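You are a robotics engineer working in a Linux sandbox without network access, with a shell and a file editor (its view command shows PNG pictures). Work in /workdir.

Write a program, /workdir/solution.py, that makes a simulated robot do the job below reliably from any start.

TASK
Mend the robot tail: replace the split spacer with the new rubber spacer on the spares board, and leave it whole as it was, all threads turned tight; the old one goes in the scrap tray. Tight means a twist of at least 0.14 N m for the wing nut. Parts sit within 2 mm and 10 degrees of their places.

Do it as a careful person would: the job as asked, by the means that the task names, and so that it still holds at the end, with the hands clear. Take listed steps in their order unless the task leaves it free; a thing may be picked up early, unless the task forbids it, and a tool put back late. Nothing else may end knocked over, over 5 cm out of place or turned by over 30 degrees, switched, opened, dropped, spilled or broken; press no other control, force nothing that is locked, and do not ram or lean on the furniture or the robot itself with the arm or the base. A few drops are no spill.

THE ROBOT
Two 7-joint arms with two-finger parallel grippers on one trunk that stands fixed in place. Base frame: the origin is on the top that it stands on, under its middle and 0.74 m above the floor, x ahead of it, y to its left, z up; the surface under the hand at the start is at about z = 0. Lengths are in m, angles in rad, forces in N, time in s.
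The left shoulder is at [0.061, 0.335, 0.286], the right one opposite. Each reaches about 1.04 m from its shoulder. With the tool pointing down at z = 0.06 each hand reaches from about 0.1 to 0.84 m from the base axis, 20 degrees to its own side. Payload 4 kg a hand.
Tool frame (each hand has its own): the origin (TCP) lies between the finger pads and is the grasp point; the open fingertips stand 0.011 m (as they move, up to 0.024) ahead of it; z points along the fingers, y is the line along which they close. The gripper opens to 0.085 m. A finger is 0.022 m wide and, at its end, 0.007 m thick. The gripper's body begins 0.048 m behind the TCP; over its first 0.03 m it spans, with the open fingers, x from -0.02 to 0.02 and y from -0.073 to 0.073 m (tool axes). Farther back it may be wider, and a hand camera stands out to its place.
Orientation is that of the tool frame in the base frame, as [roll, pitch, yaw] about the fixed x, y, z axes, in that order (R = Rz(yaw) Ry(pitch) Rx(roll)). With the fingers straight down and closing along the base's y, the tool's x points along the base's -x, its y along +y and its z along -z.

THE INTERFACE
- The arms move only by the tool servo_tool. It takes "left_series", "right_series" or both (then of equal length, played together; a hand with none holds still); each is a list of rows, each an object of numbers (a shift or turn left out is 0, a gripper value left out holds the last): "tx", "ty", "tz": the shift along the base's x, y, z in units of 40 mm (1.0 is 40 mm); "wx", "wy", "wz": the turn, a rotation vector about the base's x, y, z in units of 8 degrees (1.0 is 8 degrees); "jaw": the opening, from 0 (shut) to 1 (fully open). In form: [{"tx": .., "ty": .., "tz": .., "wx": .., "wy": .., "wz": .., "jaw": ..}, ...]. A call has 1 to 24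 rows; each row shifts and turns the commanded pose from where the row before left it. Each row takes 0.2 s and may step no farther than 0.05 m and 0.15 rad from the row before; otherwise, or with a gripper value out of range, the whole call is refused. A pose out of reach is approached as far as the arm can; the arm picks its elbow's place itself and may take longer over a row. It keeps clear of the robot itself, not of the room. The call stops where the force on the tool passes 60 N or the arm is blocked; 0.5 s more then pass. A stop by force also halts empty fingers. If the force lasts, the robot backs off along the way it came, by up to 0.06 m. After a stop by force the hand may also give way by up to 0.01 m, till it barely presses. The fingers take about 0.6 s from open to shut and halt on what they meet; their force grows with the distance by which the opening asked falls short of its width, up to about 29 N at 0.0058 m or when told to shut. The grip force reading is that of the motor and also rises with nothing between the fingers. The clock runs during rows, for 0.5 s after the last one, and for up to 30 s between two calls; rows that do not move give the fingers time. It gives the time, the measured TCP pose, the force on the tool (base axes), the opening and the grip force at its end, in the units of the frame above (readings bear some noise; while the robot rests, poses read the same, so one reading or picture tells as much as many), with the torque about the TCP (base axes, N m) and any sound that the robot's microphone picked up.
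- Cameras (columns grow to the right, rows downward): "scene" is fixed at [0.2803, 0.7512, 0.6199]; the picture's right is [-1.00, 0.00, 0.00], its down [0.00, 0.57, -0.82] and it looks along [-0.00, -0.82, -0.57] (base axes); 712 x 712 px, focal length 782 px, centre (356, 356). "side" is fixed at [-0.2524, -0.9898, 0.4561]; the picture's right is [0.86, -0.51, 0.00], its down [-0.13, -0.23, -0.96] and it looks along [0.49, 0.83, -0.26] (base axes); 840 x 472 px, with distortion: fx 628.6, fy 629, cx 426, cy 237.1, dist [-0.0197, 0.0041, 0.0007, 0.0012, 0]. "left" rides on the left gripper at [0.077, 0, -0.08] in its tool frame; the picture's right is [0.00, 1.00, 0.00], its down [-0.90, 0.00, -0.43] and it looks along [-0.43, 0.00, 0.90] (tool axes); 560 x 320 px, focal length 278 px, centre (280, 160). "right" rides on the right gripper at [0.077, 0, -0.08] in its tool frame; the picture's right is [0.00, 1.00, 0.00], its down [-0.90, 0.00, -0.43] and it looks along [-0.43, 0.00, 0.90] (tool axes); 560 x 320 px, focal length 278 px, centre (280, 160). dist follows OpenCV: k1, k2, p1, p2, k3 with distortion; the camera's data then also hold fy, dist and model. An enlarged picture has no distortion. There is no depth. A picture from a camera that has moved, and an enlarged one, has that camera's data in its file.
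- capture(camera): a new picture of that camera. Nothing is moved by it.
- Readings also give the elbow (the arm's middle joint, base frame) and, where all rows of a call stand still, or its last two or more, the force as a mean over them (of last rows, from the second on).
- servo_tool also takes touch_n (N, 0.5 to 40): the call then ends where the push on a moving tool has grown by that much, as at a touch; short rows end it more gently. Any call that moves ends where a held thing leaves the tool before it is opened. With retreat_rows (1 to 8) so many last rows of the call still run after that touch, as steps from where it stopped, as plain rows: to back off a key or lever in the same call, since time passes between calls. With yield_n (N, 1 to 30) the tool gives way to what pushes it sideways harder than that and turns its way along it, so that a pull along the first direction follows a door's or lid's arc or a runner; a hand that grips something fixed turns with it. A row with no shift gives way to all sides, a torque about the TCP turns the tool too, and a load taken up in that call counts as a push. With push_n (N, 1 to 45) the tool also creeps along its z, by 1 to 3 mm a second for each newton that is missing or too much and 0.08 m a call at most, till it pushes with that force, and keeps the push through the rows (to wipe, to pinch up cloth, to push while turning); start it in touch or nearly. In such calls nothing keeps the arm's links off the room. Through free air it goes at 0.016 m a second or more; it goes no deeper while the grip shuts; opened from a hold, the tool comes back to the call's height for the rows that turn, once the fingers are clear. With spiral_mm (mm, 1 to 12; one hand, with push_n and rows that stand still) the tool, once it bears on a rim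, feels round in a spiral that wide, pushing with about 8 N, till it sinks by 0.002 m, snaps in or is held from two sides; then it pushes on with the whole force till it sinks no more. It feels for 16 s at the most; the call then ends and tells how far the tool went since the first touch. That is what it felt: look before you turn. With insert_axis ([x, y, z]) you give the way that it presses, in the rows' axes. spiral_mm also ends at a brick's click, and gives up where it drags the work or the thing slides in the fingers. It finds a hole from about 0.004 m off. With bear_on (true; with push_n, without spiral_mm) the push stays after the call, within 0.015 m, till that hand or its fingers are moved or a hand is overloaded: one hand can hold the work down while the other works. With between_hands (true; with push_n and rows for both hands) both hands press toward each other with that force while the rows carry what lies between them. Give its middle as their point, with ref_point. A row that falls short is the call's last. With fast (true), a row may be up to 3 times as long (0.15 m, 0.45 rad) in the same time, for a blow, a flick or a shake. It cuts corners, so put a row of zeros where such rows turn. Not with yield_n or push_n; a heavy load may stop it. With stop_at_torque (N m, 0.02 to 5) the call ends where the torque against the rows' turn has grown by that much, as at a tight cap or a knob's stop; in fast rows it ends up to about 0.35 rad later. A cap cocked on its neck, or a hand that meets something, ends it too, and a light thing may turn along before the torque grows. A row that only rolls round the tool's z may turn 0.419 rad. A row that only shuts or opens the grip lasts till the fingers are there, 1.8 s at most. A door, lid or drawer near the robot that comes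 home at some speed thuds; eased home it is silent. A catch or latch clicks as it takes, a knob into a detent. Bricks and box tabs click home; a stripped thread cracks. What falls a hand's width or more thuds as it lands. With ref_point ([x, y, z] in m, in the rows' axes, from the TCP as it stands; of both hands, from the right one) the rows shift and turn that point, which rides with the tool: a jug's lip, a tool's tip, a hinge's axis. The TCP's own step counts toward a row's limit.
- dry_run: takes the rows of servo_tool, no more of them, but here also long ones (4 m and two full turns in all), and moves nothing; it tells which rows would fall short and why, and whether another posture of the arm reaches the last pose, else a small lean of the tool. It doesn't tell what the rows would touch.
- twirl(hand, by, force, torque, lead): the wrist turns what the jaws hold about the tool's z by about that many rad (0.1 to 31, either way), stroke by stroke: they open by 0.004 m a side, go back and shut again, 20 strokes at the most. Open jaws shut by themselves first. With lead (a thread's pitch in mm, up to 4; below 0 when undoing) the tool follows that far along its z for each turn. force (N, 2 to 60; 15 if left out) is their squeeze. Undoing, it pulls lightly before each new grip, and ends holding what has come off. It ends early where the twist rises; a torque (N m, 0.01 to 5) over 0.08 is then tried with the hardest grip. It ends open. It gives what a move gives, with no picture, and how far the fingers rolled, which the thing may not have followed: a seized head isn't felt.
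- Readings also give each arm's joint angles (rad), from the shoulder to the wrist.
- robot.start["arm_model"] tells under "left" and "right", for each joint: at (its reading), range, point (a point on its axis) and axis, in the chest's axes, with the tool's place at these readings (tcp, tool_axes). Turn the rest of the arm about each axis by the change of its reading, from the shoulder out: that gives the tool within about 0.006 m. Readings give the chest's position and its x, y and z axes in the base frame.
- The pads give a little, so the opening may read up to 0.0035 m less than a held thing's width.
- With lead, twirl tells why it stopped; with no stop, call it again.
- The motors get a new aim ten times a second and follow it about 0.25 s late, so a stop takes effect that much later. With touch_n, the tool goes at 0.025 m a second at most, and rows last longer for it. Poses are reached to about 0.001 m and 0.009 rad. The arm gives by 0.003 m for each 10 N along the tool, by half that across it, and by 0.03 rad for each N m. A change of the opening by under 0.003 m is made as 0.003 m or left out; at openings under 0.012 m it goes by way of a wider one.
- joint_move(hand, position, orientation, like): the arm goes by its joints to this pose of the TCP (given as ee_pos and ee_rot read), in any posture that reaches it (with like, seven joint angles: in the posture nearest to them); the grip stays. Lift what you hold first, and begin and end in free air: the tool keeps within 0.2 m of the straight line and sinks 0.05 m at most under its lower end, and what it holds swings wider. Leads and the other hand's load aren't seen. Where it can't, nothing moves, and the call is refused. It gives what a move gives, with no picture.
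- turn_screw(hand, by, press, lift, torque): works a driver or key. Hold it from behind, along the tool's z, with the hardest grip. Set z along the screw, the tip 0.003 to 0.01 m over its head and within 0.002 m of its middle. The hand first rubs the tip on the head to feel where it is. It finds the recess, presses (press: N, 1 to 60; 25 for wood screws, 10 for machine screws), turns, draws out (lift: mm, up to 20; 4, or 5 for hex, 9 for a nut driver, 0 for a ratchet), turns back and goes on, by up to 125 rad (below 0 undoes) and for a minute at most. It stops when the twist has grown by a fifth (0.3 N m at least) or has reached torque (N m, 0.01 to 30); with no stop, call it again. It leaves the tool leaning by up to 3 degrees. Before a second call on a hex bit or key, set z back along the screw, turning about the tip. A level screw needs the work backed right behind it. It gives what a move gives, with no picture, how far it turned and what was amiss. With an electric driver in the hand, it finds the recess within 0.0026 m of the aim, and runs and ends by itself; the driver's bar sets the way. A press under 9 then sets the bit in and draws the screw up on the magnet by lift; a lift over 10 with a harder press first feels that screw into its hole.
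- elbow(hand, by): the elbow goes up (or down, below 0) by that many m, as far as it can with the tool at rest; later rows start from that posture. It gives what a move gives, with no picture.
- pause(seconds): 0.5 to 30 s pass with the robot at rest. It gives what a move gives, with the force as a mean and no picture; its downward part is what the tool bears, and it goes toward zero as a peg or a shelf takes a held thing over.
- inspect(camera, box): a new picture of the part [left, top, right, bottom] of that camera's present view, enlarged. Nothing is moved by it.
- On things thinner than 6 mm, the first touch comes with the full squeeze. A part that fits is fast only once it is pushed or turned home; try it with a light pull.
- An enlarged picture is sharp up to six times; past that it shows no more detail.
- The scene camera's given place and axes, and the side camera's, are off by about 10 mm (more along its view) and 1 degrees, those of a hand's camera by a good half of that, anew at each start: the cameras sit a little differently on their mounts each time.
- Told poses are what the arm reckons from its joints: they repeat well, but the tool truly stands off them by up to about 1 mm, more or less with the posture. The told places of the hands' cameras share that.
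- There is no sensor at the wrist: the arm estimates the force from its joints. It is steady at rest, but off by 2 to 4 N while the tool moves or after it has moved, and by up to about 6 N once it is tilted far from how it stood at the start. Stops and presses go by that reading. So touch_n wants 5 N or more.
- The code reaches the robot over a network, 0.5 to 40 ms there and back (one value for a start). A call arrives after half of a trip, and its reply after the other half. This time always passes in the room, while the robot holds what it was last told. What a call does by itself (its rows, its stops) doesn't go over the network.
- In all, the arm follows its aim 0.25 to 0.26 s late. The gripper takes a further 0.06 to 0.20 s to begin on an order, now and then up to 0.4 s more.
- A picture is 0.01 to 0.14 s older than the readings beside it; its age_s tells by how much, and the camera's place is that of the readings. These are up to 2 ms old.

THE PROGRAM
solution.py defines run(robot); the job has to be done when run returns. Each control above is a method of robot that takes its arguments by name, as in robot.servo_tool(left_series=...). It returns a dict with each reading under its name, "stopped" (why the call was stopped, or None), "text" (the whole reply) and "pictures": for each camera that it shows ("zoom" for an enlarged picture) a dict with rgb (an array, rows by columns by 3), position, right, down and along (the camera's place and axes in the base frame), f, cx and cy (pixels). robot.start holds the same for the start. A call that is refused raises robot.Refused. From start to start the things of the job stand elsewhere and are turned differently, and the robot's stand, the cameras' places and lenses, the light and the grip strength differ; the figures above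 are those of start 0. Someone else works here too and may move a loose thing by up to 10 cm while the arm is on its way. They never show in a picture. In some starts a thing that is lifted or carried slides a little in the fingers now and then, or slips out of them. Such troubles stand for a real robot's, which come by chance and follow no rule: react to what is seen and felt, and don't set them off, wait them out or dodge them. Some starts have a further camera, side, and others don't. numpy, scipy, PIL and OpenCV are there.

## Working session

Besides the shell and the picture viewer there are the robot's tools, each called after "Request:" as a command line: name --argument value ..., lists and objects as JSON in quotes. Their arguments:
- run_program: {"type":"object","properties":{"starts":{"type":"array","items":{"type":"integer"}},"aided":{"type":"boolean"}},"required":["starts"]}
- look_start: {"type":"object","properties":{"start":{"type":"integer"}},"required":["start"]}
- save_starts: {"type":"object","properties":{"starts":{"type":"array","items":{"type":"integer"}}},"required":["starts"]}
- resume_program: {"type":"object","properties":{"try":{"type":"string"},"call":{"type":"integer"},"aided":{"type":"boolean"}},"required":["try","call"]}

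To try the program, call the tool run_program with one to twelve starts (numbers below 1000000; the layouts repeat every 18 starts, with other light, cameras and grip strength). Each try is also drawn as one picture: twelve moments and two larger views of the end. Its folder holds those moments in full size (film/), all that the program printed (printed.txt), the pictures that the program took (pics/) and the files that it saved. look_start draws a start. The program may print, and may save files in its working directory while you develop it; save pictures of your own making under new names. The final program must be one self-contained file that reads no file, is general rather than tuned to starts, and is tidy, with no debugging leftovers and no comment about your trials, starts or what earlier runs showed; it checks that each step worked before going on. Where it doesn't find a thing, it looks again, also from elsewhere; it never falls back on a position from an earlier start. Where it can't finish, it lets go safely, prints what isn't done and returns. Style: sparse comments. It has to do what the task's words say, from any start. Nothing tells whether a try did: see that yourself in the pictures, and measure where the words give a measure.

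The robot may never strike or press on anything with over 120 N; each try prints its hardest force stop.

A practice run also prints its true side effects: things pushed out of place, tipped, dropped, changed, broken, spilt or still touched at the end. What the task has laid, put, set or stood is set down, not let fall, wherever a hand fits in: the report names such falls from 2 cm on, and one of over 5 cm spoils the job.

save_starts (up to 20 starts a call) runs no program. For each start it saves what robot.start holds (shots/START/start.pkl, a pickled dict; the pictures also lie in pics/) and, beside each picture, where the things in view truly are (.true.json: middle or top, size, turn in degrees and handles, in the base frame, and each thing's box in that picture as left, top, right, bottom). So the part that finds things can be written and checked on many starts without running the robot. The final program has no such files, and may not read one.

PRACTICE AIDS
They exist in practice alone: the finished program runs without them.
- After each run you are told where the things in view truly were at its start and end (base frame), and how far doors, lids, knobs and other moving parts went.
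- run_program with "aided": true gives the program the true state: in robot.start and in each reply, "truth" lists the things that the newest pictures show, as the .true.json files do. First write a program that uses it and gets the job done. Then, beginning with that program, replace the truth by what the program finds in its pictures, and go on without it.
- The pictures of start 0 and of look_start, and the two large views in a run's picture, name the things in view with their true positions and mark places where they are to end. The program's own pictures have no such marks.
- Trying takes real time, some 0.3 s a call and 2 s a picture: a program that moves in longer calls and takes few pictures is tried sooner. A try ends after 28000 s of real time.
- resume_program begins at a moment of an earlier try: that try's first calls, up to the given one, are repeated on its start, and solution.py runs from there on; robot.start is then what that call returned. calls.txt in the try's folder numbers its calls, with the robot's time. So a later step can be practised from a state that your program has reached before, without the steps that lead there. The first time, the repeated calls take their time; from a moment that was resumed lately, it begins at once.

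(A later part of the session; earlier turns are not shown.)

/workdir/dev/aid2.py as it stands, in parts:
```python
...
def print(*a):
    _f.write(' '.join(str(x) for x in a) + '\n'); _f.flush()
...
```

```bash
cd /workdir; cat dev/aid1.py; ls runs/010_start4 runs/010_start4/pics | head -150
```

```text
import numpy as np, cv2, time
from scipy.spatial.transform import Rotation as Rot
PI = np.pi
_f = open('out.txt', 'w')
def print(*a):
    _f.write(' '.join(str(x) for x in a) + '\n'); _f.flush()
def down(yaw=0.0, pitch=0.0):
    return Rot.from_euler('z', yaw).as_matrix() @ Rot.from_euler('y', pitch).as_matrix() @ np.diag([-1.0, 1.0, -1.0])

class Arm:
    def __init__(s, robot, side):
        s.r, s.side = robot, side
        s.h = 0.0; s.pitch = 0.0
        s.read(robot.start); s.sync()
    def sync(s):
        s.cp, s.cR = s.p.copy(), s.R.copy()
    def read(s, o):
        s.o = o
        s.p = np.array(o[s.side + '_ee_pos'])
        s.R = Rot.from_euler('xyz', o[s.side + '_ee_rot']).as_matrix()
        s.F = np.array(o[s.side + '_contact_force'])
        s.M = np.array(o[s.side + '_moment'])
        s.w = o[s.side + '_grip_width']
        s.q = o[s.side + '_joint angles']
        return o
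    @property
    def yaw(s):
        a = np.arctan2(-s.R[0, 1], s.R[1, 1])
        return s.h + (a - s.h + PI) % (2 * PI) - PI
    def play(s, pts, Rs, **k):
        for i in range(0, len(pts), 24):
            rows = []
            for q, R in zip(pts[i:i + 24], Rs[i:i + 24]):
                d = np.round(q - s.cp, 4); s.cp = s.cp + d
                w = np.round(Rot.from_matrix(R @ s.cR.T).as_rotvec(), 3)
                s.cR = Rot.from_rotvec(w).as_matrix() @ s.cR
                rows.append(dict(zip(('tx', 'ty', 'tz', 'wx', 'wy', 'wz'), np.r_[d / 0.04, w / np.radians(8)].tolist())))
            o = s.read(s.r.servo_tool(**{s.side + '_series': rows}, **k))
            if o['stopped']:
                s.sync(); break
        return o
    def go(s, p=None, h=None, pitch=None, step=0.04, turn=0.14, free=True, **k):
        p = s.cp if p is None else np.array(p, float)
        h = s.h if h is None else h; pitch = s.pitch if pitch is None else pitch
        n = max(1, int(np.ceil(max(np.linalg.norm(p - s.cp) / step, np.hypot(h - s.h, pitch - s.pitch) / turn))))
        w = np.r_[0.5, np.ones(n - 1), 0.5, 0.15] if n > 1 else np.array([0.7, 0.3])
        f = np.cumsum(w) / w.sum()
        o = s.play([s.cp + (p - s.cp) * x for x in f], [down(s.h + (h - s.h) * x, s.pitch + (pitch - s.pitch) * x) for x in f], **k)
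        s.h, s.pitch = h, pitch
        if o['stopped']: s.h = s.yaw
        elif free:
            e = s.p - s.cp
            if np.linalg.norm(e) > 0.002: s.show('OFF %s' % e.round(4)); s.sync()
            else: s.cp = s.cp + 0.4 * e
        return o
    def up(s, z, **k):
        return s.go([s.cp[0], s.cp[1], z], **k)
    def jaw(s, w):
        return s.read(s.r.servo_tool(**{s.side + '_series': [dict(jaw=w / 0.085)]}))
    def show(s, tag=''):
        print(tag, 't', s.o['time_s'], 'p', s.p.round(4), 'yaw %.1f' % np.degrees(s.yaw), 'F', s.F, 'Mz', s.M[2], 'w', s.w, 'q7', s.q[6], (s.o['stopped'] or '')[30:70], s.extra())
    def extra(s):
        return ' | '.join(l for l in s.o['text'].split('\n') if not l.startswith(('left_', 'right_', 'chest', 'time_s', 'left joints', 'right joints', 'stopped in')))

def tr(o, near, names=None):
    for t in o.get('truth', []):
        if 'centre' in t and np.linalg.norm(np.array(t['centre']) - near) < 0.02 and (names is None or t['name'] in names):
            print('      ', t['name'], t.get('centre'), t.get('yaw'), t.get('tilt'))

def ext(w):
    return np.interp(w, [0, 0.017, 0.033, 0.038, 0.05, 0.085], [0.024, 0.024, 0.023, 0.0225, 0.0208, 0.011])

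def run(robot):
    import pickle
    L, R = Arm(robot, 'left'), Arm(robot, 'right')
    log = []
    def zoom(tag, P, size=0.045):
        Pt = L.R.T @ (np.array(P) - L.p) - [0.077, 0, -0.08]
        x, y, z = Pt[1], Pt @ [-0.902, 0, -0.431], Pt @ [-0.431, 0, 0.902]
        u, v, r = 280 + 278.3 * x / z, 160 + 278.3 * y / z, max(27, 278.3 * size / 2 / z)
        r = min(r, 160); u = np.clip(u, r * 1.75, 560 - r * 1.75); v = np.clip(v, r, 320 - r)
        o = robot.inspect(camera='left', box=[int(u - 1.75 * r), int(v - r), int(u + 1.75 * r), int(v + r)])
        keep(tag, o, 'zoom'); return o
    def keep(tag, o, cam):
        log.append(dict(tag=tag, pic=dict(o['pictures'][cam]), p=L.p, R=L.R, w=L.w, q=L.q, truth=o.get('truth'), keys=list(o)))
    def snap(tag):
        o = robot.capture(camera='left'); keep(tag, o, 'left'); return o
    def find(o, name, f):
        return min([t for t in o['truth'] if t['name'] == name and 'centre' in t], key=f)
    def hy(a, lo=0.3):
        return lo + (a - lo) % PI
    try:
        R.go([R.p[0], R.p[1], 0.40]); R.go([0.28, -0.62, 0.42], -0.4 if R.q[6] > 0 else 0.0); R.show('park'); print(R.q)
        L.go([L.p[0], L.p[1], 0.40])
        o = L.read(robot.joint_move(hand='left', position=[0.22, 0.12, 0.40], orientation=[PI, 0, PI], like=[0.9, -0.2, 0, 1.7, 0, 1.6, 2.2])); L.sync(); L.show('home')
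        print(L.q)
        o1 = snap('survey')
        L.go([0.22, -0.16, 0.40]); o2 = snap('survey'); print(L.q)
        o = dict(truth=o1['truth'] + o2['truth'])
        st = find(o, 'tail stand', lambda t: 0); c = np.array(st['centre'][:2]); phi = np.radians(st['yaw'])
        tray = find(o, 'scrap tray', lambda t: 0); leaf = find(o, 'tail leaflet', lambda t: 0)
        new = find(o, 'rubber spacer', lambda t: t['centre'][2])
        obst = [(c, 0.135), (np.array(tray['centre'][:2]), 0.12), (np.array(new['centre'][:2]), 0.15), (np.array([0.06, 0.33]), 0.24), (np.array([0.06, -0.33]), 0.2), (np.zeros(2), 0.19)]
        cand = [np.array([x, y]) for x in np.arange(0.15, 0.5, 0.01) for y in np.arange(-0.3, 0.46, 0.01) if x < leaf['centre'][0] - 0.17 or abs(y - leaf['centre'][1]) > 0.32]
        spots = []
        for i in range(5):
            ok = [q for q in cand if all(np.linalg.norm(q - a) > r for a, r in obst)]
            q = min(ok, key=lambda q: np.linalg.norm(q - c)); spots.append(q); obst.append((q, 0.075))
        print('spots', np.round(spots, 2).tolist())
        az = np.arctan2(c[1] - 0.33, c[0] - 0.06)
        top = np.r_[c, 0.19]
        for h, d, z in ((0, (0, 0, 0), 0.26), (0, (0, 0.07, 0), 0.25), (0, (0, -0.07, 0), 0.25), (0.0, (0, 0, 0), 0.34), (PI / 2, (0, 0, 0), 0.23), (PI, (0, 0, 0), 0.23), (PI, (0, 0, 0), 0.29)):
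            L.go(np.r_[c, z] + d, h, 0.0); zoom('cal', top); 
            if d[1] == 0: zoom('tail', np.r_[c, 0.13], 0.11)
        hs = hy(phi)
        def take(name, xy, zf, w, h, zt, hover):
            L.go(np.r_[xy, hover], h); L.jaw(w + 0.016)
            o = zoom('see ' + name, np.r_[xy, zt], 0.07); tr(o, np.r_[xy, zt])
            for i in range(3):
                o = L.go(np.r_[xy, zf + ext(w)], step=0.015 if i == 0 else 0.004, touch_n=7) 
                if not o['stopped']: break
                L.show('  touch')
            L.jaw(0); L.show('took ' + name)
            o = zoom('grip ' + name, np.r_[xy, zt], 0.06)
        def lift(name, z, zt):
            z0 = L.p[2]; L.up(z, step=0.012); L.show('lifted')
            o = zoom('held ' + name, np.r_[L.p[:2], zt + z - z0], 0.06); tr(o, np.r_[L.p[:2], zt + z - z0])
        parts = [('tip', 0.167, 0.201, 0.018, 0.168), ('nut', 0.155, 0.170, 0.034, 0.157), ('seg5', 0.131, 0.147, 0.032, 0.134), ('spacer', 0.121, 0.131, 0.033, 0.123), ('seg4', 0.105, 0.121, 0.038, 0.110)]
        hn = az + 1.2
        laid = {}
        def stroke(h1, dz):
            L.go(np.r_[c, L.cp[2] + dz], h1, free=False)
        for (name, z0, z1, w, zf), q in zip(parts, spots):
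            h = hs
            if name == 'nut':
                h = hy(phi + PI / 2, hn)
                take(name, c, 0.151, w, h, 0.158, 0.23)
                turned = hn + PI - h
                stroke(hn + PI, turned / 2 / PI * 0.001)
                while turned < 12.3 * PI:
                    L.jaw(0.05); L.go(np.r_[c, 0.174 + turned / 2 / PI * 0.001], hn, turn=0.25); L.jaw(0)
                    stroke(hn + PI, 0.0005); turned += PI
                    L.show('undo %.2f' % (turned / 2 / PI))
                    if turned > 10 * PI: tr(zoom('undo', np.r_[c, 0.16]), np.r_[c, 0.16], ['wing nut'])
                L.jaw(0.05); h = hn; L.go(np.r_[c, zf + ext(w)], h); L.jaw(0)
                tr(zoom('undo', np.r_[c, 0.16]), np.r_[c, 0.16], ['wing nut'])
            else:
                take(name, c, zf, w, h, (z0 + z1) / 2, 0.24)
            off = L.p[2] - z0; grip = L.p.copy()
            lift(name, 0.19 + off, (z0 + z1) / 2)
            hq = max(h, 0.6)
            L.go(np.r_[q, 0.19 + off], hq); L.up(off + 0.012); L.up(off - 0.004, step=0.003, touch_n=6); L.show('laid')
            laid[name] = (L.p.copy(), hq, grip, h, off)
            L.jaw(w + 0.016); L.up(0.09, step=0.02)
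            tr(zoom('laid ' + name, np.r_[q, 0.008], 0.08), np.r_[q, 0.008]); L.up(0.24)
        take('old', c, 0.098, 0.033, hs, 0.101, 0.24); zdeep = L.p[2]; off = L.p[2] - 0.096
        lift('old', 0.19 + off, 0.101)
        q = np.array(tray['centre'][:2]); L.go(np.r_[q, 0.19 + off], hy(np.radians(tray['yaw']) + PI / 2, -0.3)); snap('tray'); L.up(off + 0.016); L.up(off, step=0.003, touch_n=6); L.show('scrap')
        L.jaw(0.043); L.up(0.24); snap('tray')
        q = np.array(new['centre'][:2]); L.go(np.r_[q, 0.24], 0.6)
        o = snap('new'); new = find(o, 'rubber spacer', lambda t: np.linalg.norm(t['centre'][:2] - q)); q = np.array(new['centre'][:2]); print(new)
        L.go(np.r_[q, 0.09], 0.6); zoom('new', new['centre'], 0.08); L.go(np.r_[q, 0.09], 0.6 + PI / 2); zoom('new', new['centre'], 0.08)
        take('new', q, 0.0105, 0.033, 0.6, 0.013, 0.08); off = L.p[2] - 0.008
        lift('new', 0.19 + off, 0.013)
        def put(name, xy, h, off, z0, zmin=0):
            L.go(np.r_[xy, 0.225 + off], h)
            o = zoom('rod ' + name, np.r_[c, 0.16], 0.06); tr(o, np.r_[c, 0.088], ['tail stand'])
            o = zoom('over ' + name, np.r_[xy, 0.232], 0.06); tr(o, np.r_[xy, 0.232])
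            L.go(np.r_[xy, 0.182 + off]); L.show('above')
            for i in range(3):
                o = L.go(np.r_[xy, max(zmin, z0 + off - 0.003)], step=0.005, touch_n=7); L.show('put ' + name)
                if not o['stopped'] or L.p[2] < z0 + off + 0.002: break
            tr(zoom('put ' + name, np.r_[c, z0 + 0.01], 0.06), np.r_[c, z0 + 0.01])
        put('new', c, hs, off, 0.096, zdeep); L.jaw(0.046); L.up(0.24)
        for name, z0, z1, w, zf in parts[::-1]:
            p, hq, grip, h, off = laid[name]
            L.go(np.r_[p[:2], 0.24], hq)
            take(name, p[:2], off - ext(w), w, hq, 0.008, 0.09)
            lift(name, 0.19 + off, 0.008)
            put(name, grip[:2], h, off, z0)
            if name == 'nut':
                turned = 0
                while turned < 10.5 * PI:
                    L.jaw(0.05); L.go(np.r_[c, 0.179 - turned / 2 / PI * 0.001], hn + PI, turn=0.25); L.jaw(0)
                    L.go(np.r_[c, L.cp[2] - 0.001], hn, free=False, stop_at_torque=0.3); turned += PI
                    L.show('do %.2f' % (turned / 2 / PI)); tr(zoom('do', np.r_[c, 0.16]), np.r_[c, 0.16], ['wing nut'])
                L.read(robot.twirl(hand='left', by=9.0, lead=1.0, force=25, torque=0.25)); L.sync(); L.h = az + PI - L.q[6]; L.h = L.yaw; L.show('twirl')
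                o = zoom('do', np.r_[c, 0.16]); tr(o, np.r_[c, 0.16], ['wing nut']); tr(o, np.r_[c, 0.088], ['tail stand'])
            if name == 'tip':
                for i in range(2):
                    L.go(np.r_[grip[:2], grip[2] - 0.005], step=0.003, touch_n=20, free=False); L.show('press')
                    tr(zoom('press', np.r_[c, 0.18]), np.r_[c, 0.184])
            L.jaw(w + 0.016); L.up(0.24)
            zoom('done ' + name, np.r_[c, z1], 0.07)
    finally:
        pickle.dump(log, open('log.pkl', 'wb'))
runs/010_start4:
calls.txt
film
film.png
log.pkl
out.txt
pics
printed.txt
solution.py

runs/010_start4/pics:
000_left.json
000_left.png
000_right.json
000_right.png
000_scene.json
000_scene.png
000_side.json
000_side.png
006_left.json
006_left.png
008_left.json
008_left.png
010_zoom.json
010_zoom.png
011_zoom.json
011_zoom.png
014_zoom.json
014_zoom.png
016_zoom.json
016_zoom.png
018_zoom.json
018_zoom.png
019_zoom.json
019_zoom.png
022_zoom.json
022_zoom.png
023_zoom.json
023_zoom.png
025_zoom.json
025_zoom.png
026_zoom.json
026_zoom.png
028_zoom.json
028_zoom.png
029_zoom.json
029_zoom.png
033_zoom.json
033_zoom.png
037_zoom.json
037_zoom.png
039_zoom.json
039_zoom.png
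046_zoom.json
046_zoom.png
051_zoom.json
051_zoom.png
055_zoom.json
055_zoom.png
123_zoom.json
123_zoom.png
130_zoom.json
130_zoom.png
137_zoom.json
137_zoom.png
142_zoom.json
142_zoom.png
145_zoom.json
145_zoom.png
151_zoom.json
151_zoom.png
156_zoom.json
156_zoom.png
159_zoom.json
159_zoom.png
162_zoom.json
162_zoom.png
168_zoom.json
168_zoom.png
173_zoom.json
173_zoom.png
176_zoom.json
176_zoom.png
178_zoom.json
178_zoom.png
185_zoom.json
185_zoom.png
189_zoom.json
189_zoom.png
193_zoom.json
193_zoom.png
195_zoom.json
195_zoom.png
201_zoom.json
201_zoom.png
206_zoom.json
206_zoom.png
211_zoom.json
211_zoom.png
214_zoom.json
214_zoom.png
216_left.json
216_left.png
221_left.json
221_left.png
223_left.json
223_left.png
225_zoom.json
225_zoom.png
228_zoom.json
228_zoom.png
231_zoom.json
231_zoom.png
234_zoom.json
234_zoom.png
236_zoom.json
236_zoom.png
238_zoom.json
238_zoom.png
239_zoom.json
239_zoom.png
243_zoom.json
243_zoom.png
249_zoom.json
249_zoom.png
252_zoom.json
252_zoom.png
255_zoom.json
255_zoom.png
257_zoom.json
257_zoom.png
258_zoom.json
258_zoom.png
261_zoom.json
261_zoom.png
264_zoom.json
264_zoom.png
268_zoom.json
268_zoom.png
272_zoom.json
272_zoom.png
274_zoom.json
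274_zoom.png
276_zoom.json
276_zoom.png
277_zoom.json
277_zoom.png
280_zoom.json
280_zoom.png
283_zoom.json
```

```bash
cd /workdir; cat dev/mont.py; python3 - <<'E'
import pickle
log=pickle.load(open('runs/010_start4/log.pkl','rb'))
for i,l in enumerate(log[:50]):
    p=l['pic']; print(i,l['tag'],p['rgb'].shape,round(p['f'],1),l['p'].round(3),l['w'])
print(log[0]['pic'].keys()); print({k:v for k,v in log[2]['pic'].items() if k!='rgb'})
E
```

```text
import sys
from PIL import Image, ImageDraw
def mont(files, out, cols=3, maxw=620):
    ims=[Image.open(f).convert('RGB') for f in files]
    ims=[i.resize((maxw,int(i.height*maxw/i.width))) if i.width>maxw else i for i in ims]
    w=max(i.width for i in ims)
    rows=[ims[i:i+cols] for i in range(0,len(ims),cols)]
    H=sum(max(i.height for i in r) for r in rows)
    im=Image.new('RGB',(w*min(cols,len(ims)),H)); y=0;k=0
    d=ImageDraw.Draw(im)
    for r in rows:
        for j,i in enumerate(r):
            im.paste(i,(j*w,y)); d.text((j*w+2,y+2),files[k].split('/')[-1] if len(set(f.rsplit('/',1)[0] for f in files))==1 else files[k][-36:],fill=(255,255,0)); k+=1
        y+=max(i.height for i in r)
    im.save(out)
if __name__=='__main__':
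    mont(sys.argv[3:],'/tmp/m.png',int(sys.argv[1]),int(sys.argv[2]))
0 survey (320, 560, 3) 278.3 [0.22 0.12 0.4 ] 0.085
1 survey (320, 560, 3) 278.3 [ 0.22 -0.16  0.4 ] 0.085
2 cal (320, 560, 3) 1187.4 [ 0.205 -0.074  0.26 ] 0.085
3 tail (320, 560, 3) 645.3 [ 0.205 -0.074  0.26 ] 0.085
4 cal (320, 560, 3) 1137.6 [ 0.205 -0.005  0.25 ] 0.085
5 cal (320, 560, 3) 1127.3 [ 0.204 -0.145  0.249] 0.085
6 cal (320, 560, 3) 1649.2 [ 0.205 -0.075  0.34 ] 0.085
7 tail (320, 560, 3) 856.3 [ 0.205 -0.075  0.34 ] 0.085
8 cal (320, 560, 3) 1005.5 [ 0.205 -0.075  0.23 ] 0.085
9 tail (320, 560, 3) 568.8 [ 0.205 -0.075  0.23 ] 0.085
10 cal (320, 560, 3) 1000.6 [ 0.205 -0.074  0.23 ] 0.085
11 tail (320, 560, 3) 566.7 [ 0.205 -0.074  0.23 ] 0.085
12 cal (320, 560, 3) 1391.5 [ 0.205 -0.075  0.291] 0.085
13 tail (320, 560, 3) 724.9 [ 0.205 -0.075  0.291] 0.085
14 see tip (320, 560, 3) 708.4 [ 0.205 -0.075  0.24 ] 0.0335
15 grip tip (320, 560, 3) 597.7 [ 0.204 -0.075  0.192] 0.0175
16 held tip (320, 560, 3) 597.1 [ 0.204 -0.075  0.215] 0.0175
17 laid tip (320, 560, 3) 718.2 [ 0.22  -0.21   0.091] 0.0335
18 see nut (320, 560, 3) 774.4 [ 0.205 -0.075  0.23 ] 0.0495
19 grip nut (320, 560, 3) 636.1 [ 0.205 -0.075  0.174] 0.0339
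20 undo (320, 560, 3) 870.7 [ 0.204 -0.075  0.179] 0.0339
21 undo (320, 560, 3) 873.1 [ 0.205 -0.075  0.18 ] 0.0339
22 undo (320, 560, 3) 875.5 [ 0.205 -0.075  0.18 ] 0.0339
23 undo (320, 560, 3) 873.1 [ 0.205 -0.075  0.18 ] 0.0339
24 held nut (320, 560, 3) 649.4 [ 0.205 -0.075  0.216] 0.0339
25 laid nut (320, 560, 3) 714.9 [0.35 0.2  0.09] 0.0499
26 see seg5 (320, 560, 3) 895.7 [ 0.205 -0.076  0.24 ] 0.0468
27 grip seg5 (320, 560, 3) 652.1 [ 0.206 -0.075  0.158] 0.0316
28 held seg5 (320, 560, 3) 654.8 [ 0.205 -0.075  0.218] 0.0316
29 laid seg5 (320, 560, 3) 712.4 [0.3  0.26 0.09] 0.0484
30 see spacer (320, 560, 3) 947.4 [ 0.205 -0.075  0.24 ] 0.0484
31 grip spacer (320, 560, 3) 659.7 [ 0.205 -0.075  0.146] 0.0328
32 held spacer (320, 560, 3) 657.6 [ 0.204 -0.075  0.215] 0.0328
33 laid spacer (320, 560, 3) 718.2 [0.43 0.2  0.09] 0.0491
34 see seg4 (320, 560, 3) 1000.6 [ 0.205 -0.075  0.24 ] 0.0538
35 grip seg4 (320, 560, 3) 654.8 [ 0.205 -0.075  0.132] 0.0378
36 held seg4 (320, 560, 3) 654.8 [ 0.205 -0.075  0.218] 0.0378
37 laid seg4 (320, 560, 3) 714.9 [0.38 0.27 0.09] 0.0534
38 see old (320, 560, 3) 1047.7 [ 0.205 -0.075  0.24 ] 0.0488
39 grip old (320, 560, 3) 695.7 [ 0.205 -0.075  0.13 ] 0.0082
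40 held old (320, 560, 3) 695.7 [ 0.205 -0.075  0.223] 0.0082
41 tray (320, 560, 3) 278.3 [ 0.212 -0.342  0.164] 0.0082
42 tray (320, 560, 3) 278.3 [ 0.213 -0.343  0.24 ] 0.0429
43 new (320, 560, 3) 278.3 [0.209 0.137 0.24 ] 0.0429
44 new (320, 560, 3) 695.7 [0.208 0.137 0.09 ] 0.0429
45 new (320, 560, 3) 695.7 [0.208 0.138 0.09 ] 0.0429
46 see new (320, 560, 3) 756.5 [0.208 0.138 0.08 ] 0.0488
47 grip new (320, 560, 3) 659.7 [0.208 0.137 0.034] 0.03
48 held new (320, 560, 3) 659.7 [0.208 0.138 0.216] 0.03
49 rod new (320, 560, 3) 989.5 [ 0.205 -0.075  0.25 ] 0.03
dict_keys(['position', 'right', 'down', 'along', 'f', 'cx', 'cy', 'age_s', 'rgb'])
{'position': array([ 0.1283, -0.0737,  0.3397]), 'right': array([0.0056, 1.    , 0.0049]), 'down': array([ 0.903 , -0.0071,  0.4296]), 'along': array([ 0.4296,  0.0019, -0.903 ]), 'f': 1187.4, 'cx': 290.7, 'cy': 128.0, 'age_s': 0.04}
```

```bash
cd /workdir; cat > dev/lm.py <<'E'
import sys,pickle,numpy as np,cv2
def sheet(ims,cols,out='/tmp/m.png',labels=None,scale=1.0):
    ims=[cv2.resize(i,None,fx=scale,fy=scale,interpolation=cv2.INTER_AREA) if scale!=1 else i.copy() for i in ims]
    h=max(i.shape[0] for i in ims); w=max(i.shape[1] for i in ims)
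    n=(len(ims)+cols-1)//cols
    S=np.zeros((n*h,cols*w,3),np.uint8)
    for k,i in enumerate(ims):
        i=np.ascontiguousarray(i)
        if i.ndim==2: i=np.dstack([i]*3)
        if labels: cv2.putText(i,labels[k],(3,14),0,0.45,(255,255,0),1)
        S[k//cols*h:k//cols*h+i.shape[0],k%cols*w:k%cols*w+i.shape[1]]=i
    cv2.imwrite(out,S[...,::-1])
if __name__=='__main__':
    log=pickle.load(open(sys.argv[1]+'/log.pkl','rb'))
    idx=[int(x) for x in sys.argv[4:]]
    sheet([log[i]['pic']['rgb'] for i in idx],int(sys.argv[2]),labels=['%d %s'%(i,log[i]['tag']) for i in idx],scale=float(sys.argv[3]))
E
python3 dev/lm.py runs/010_start4 3 1 0 1 2 3 4 6 8 9 11 14 15 16
```

```text
(no output)
```

View /tmp/m.png

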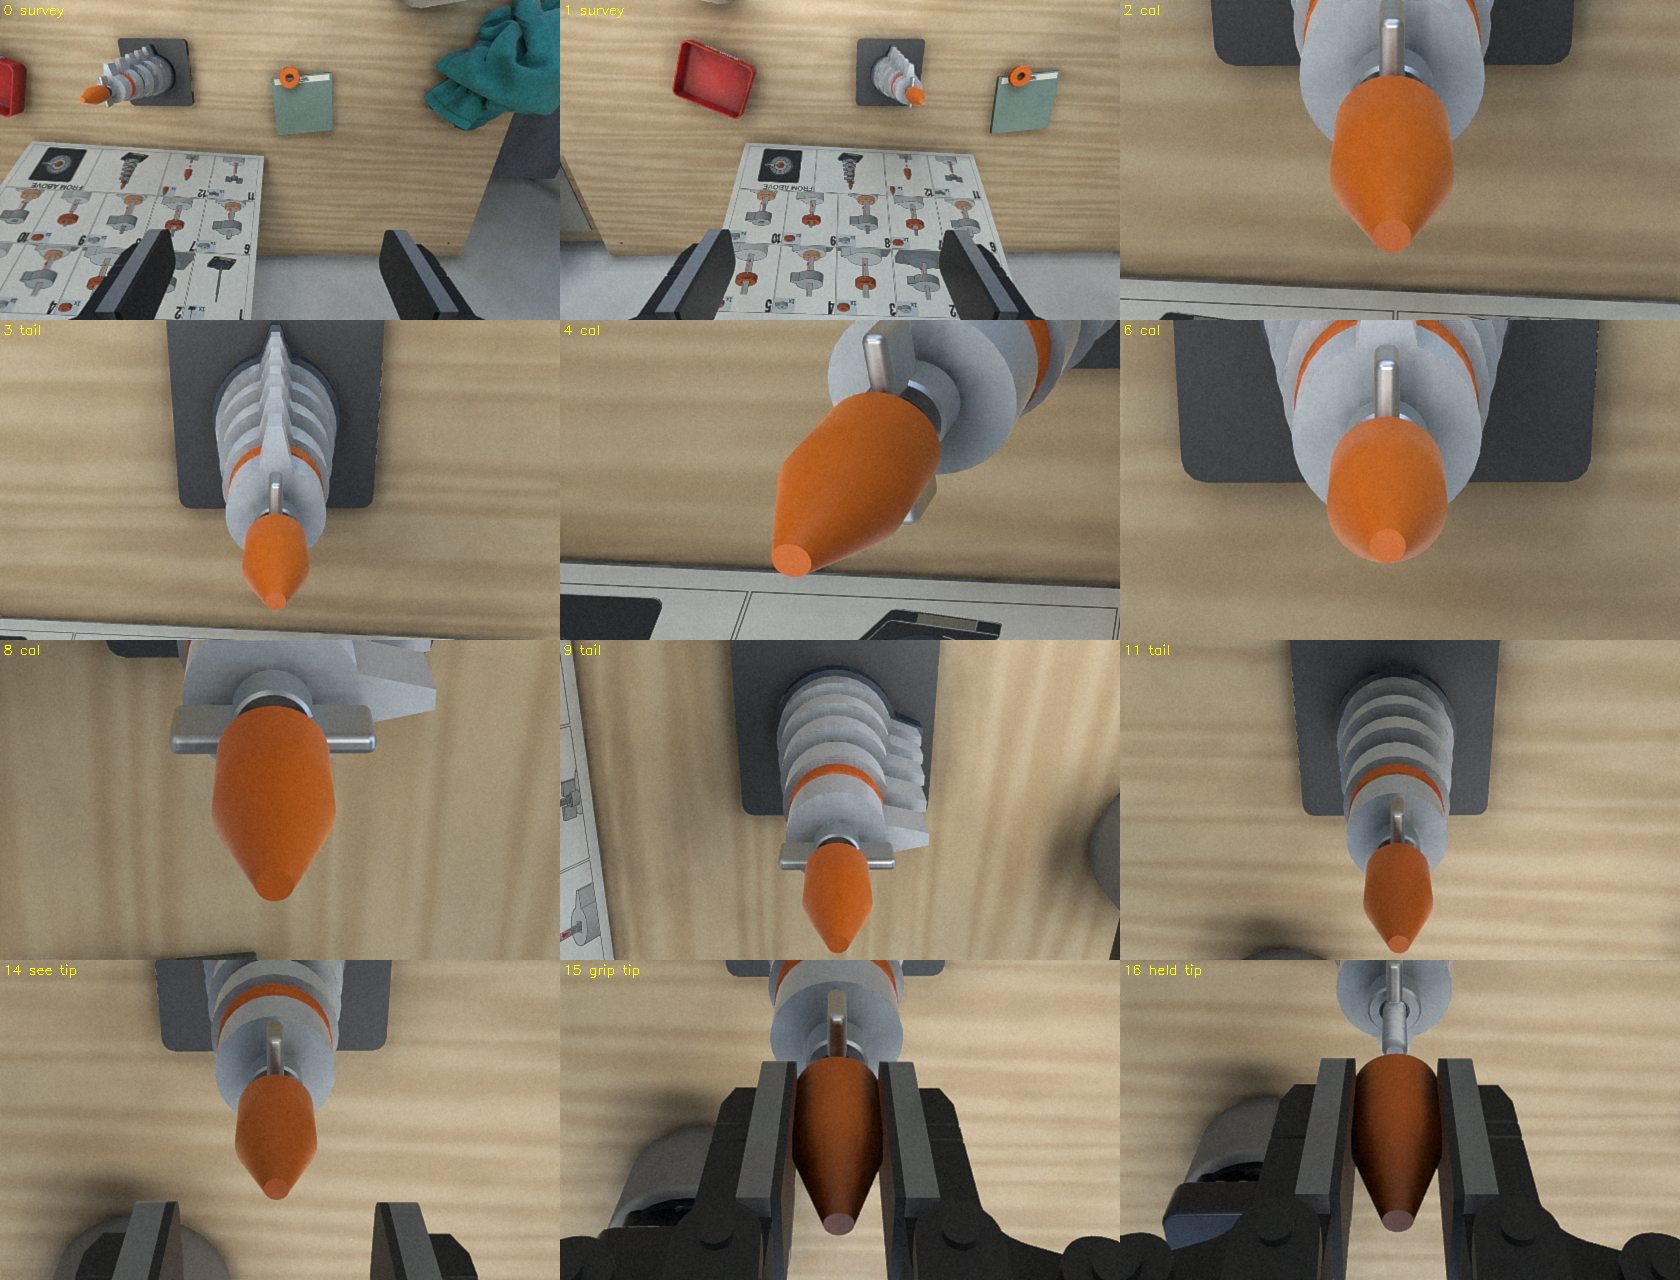

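```bash
cd /workdir; python3 dev/lm.py runs/010_start4 3 1 17 18 19 23 24 25 26 27 28 29 30 31; cp /tmp/m.png /tmp/m1.png;  python3 dev/lm.py runs/010_start4 3 1 32 33 34 35 36 37 38 44 45 46 47 48; cp /tmp/m.png /tmp/m2.png
```

```text
(no output)
```

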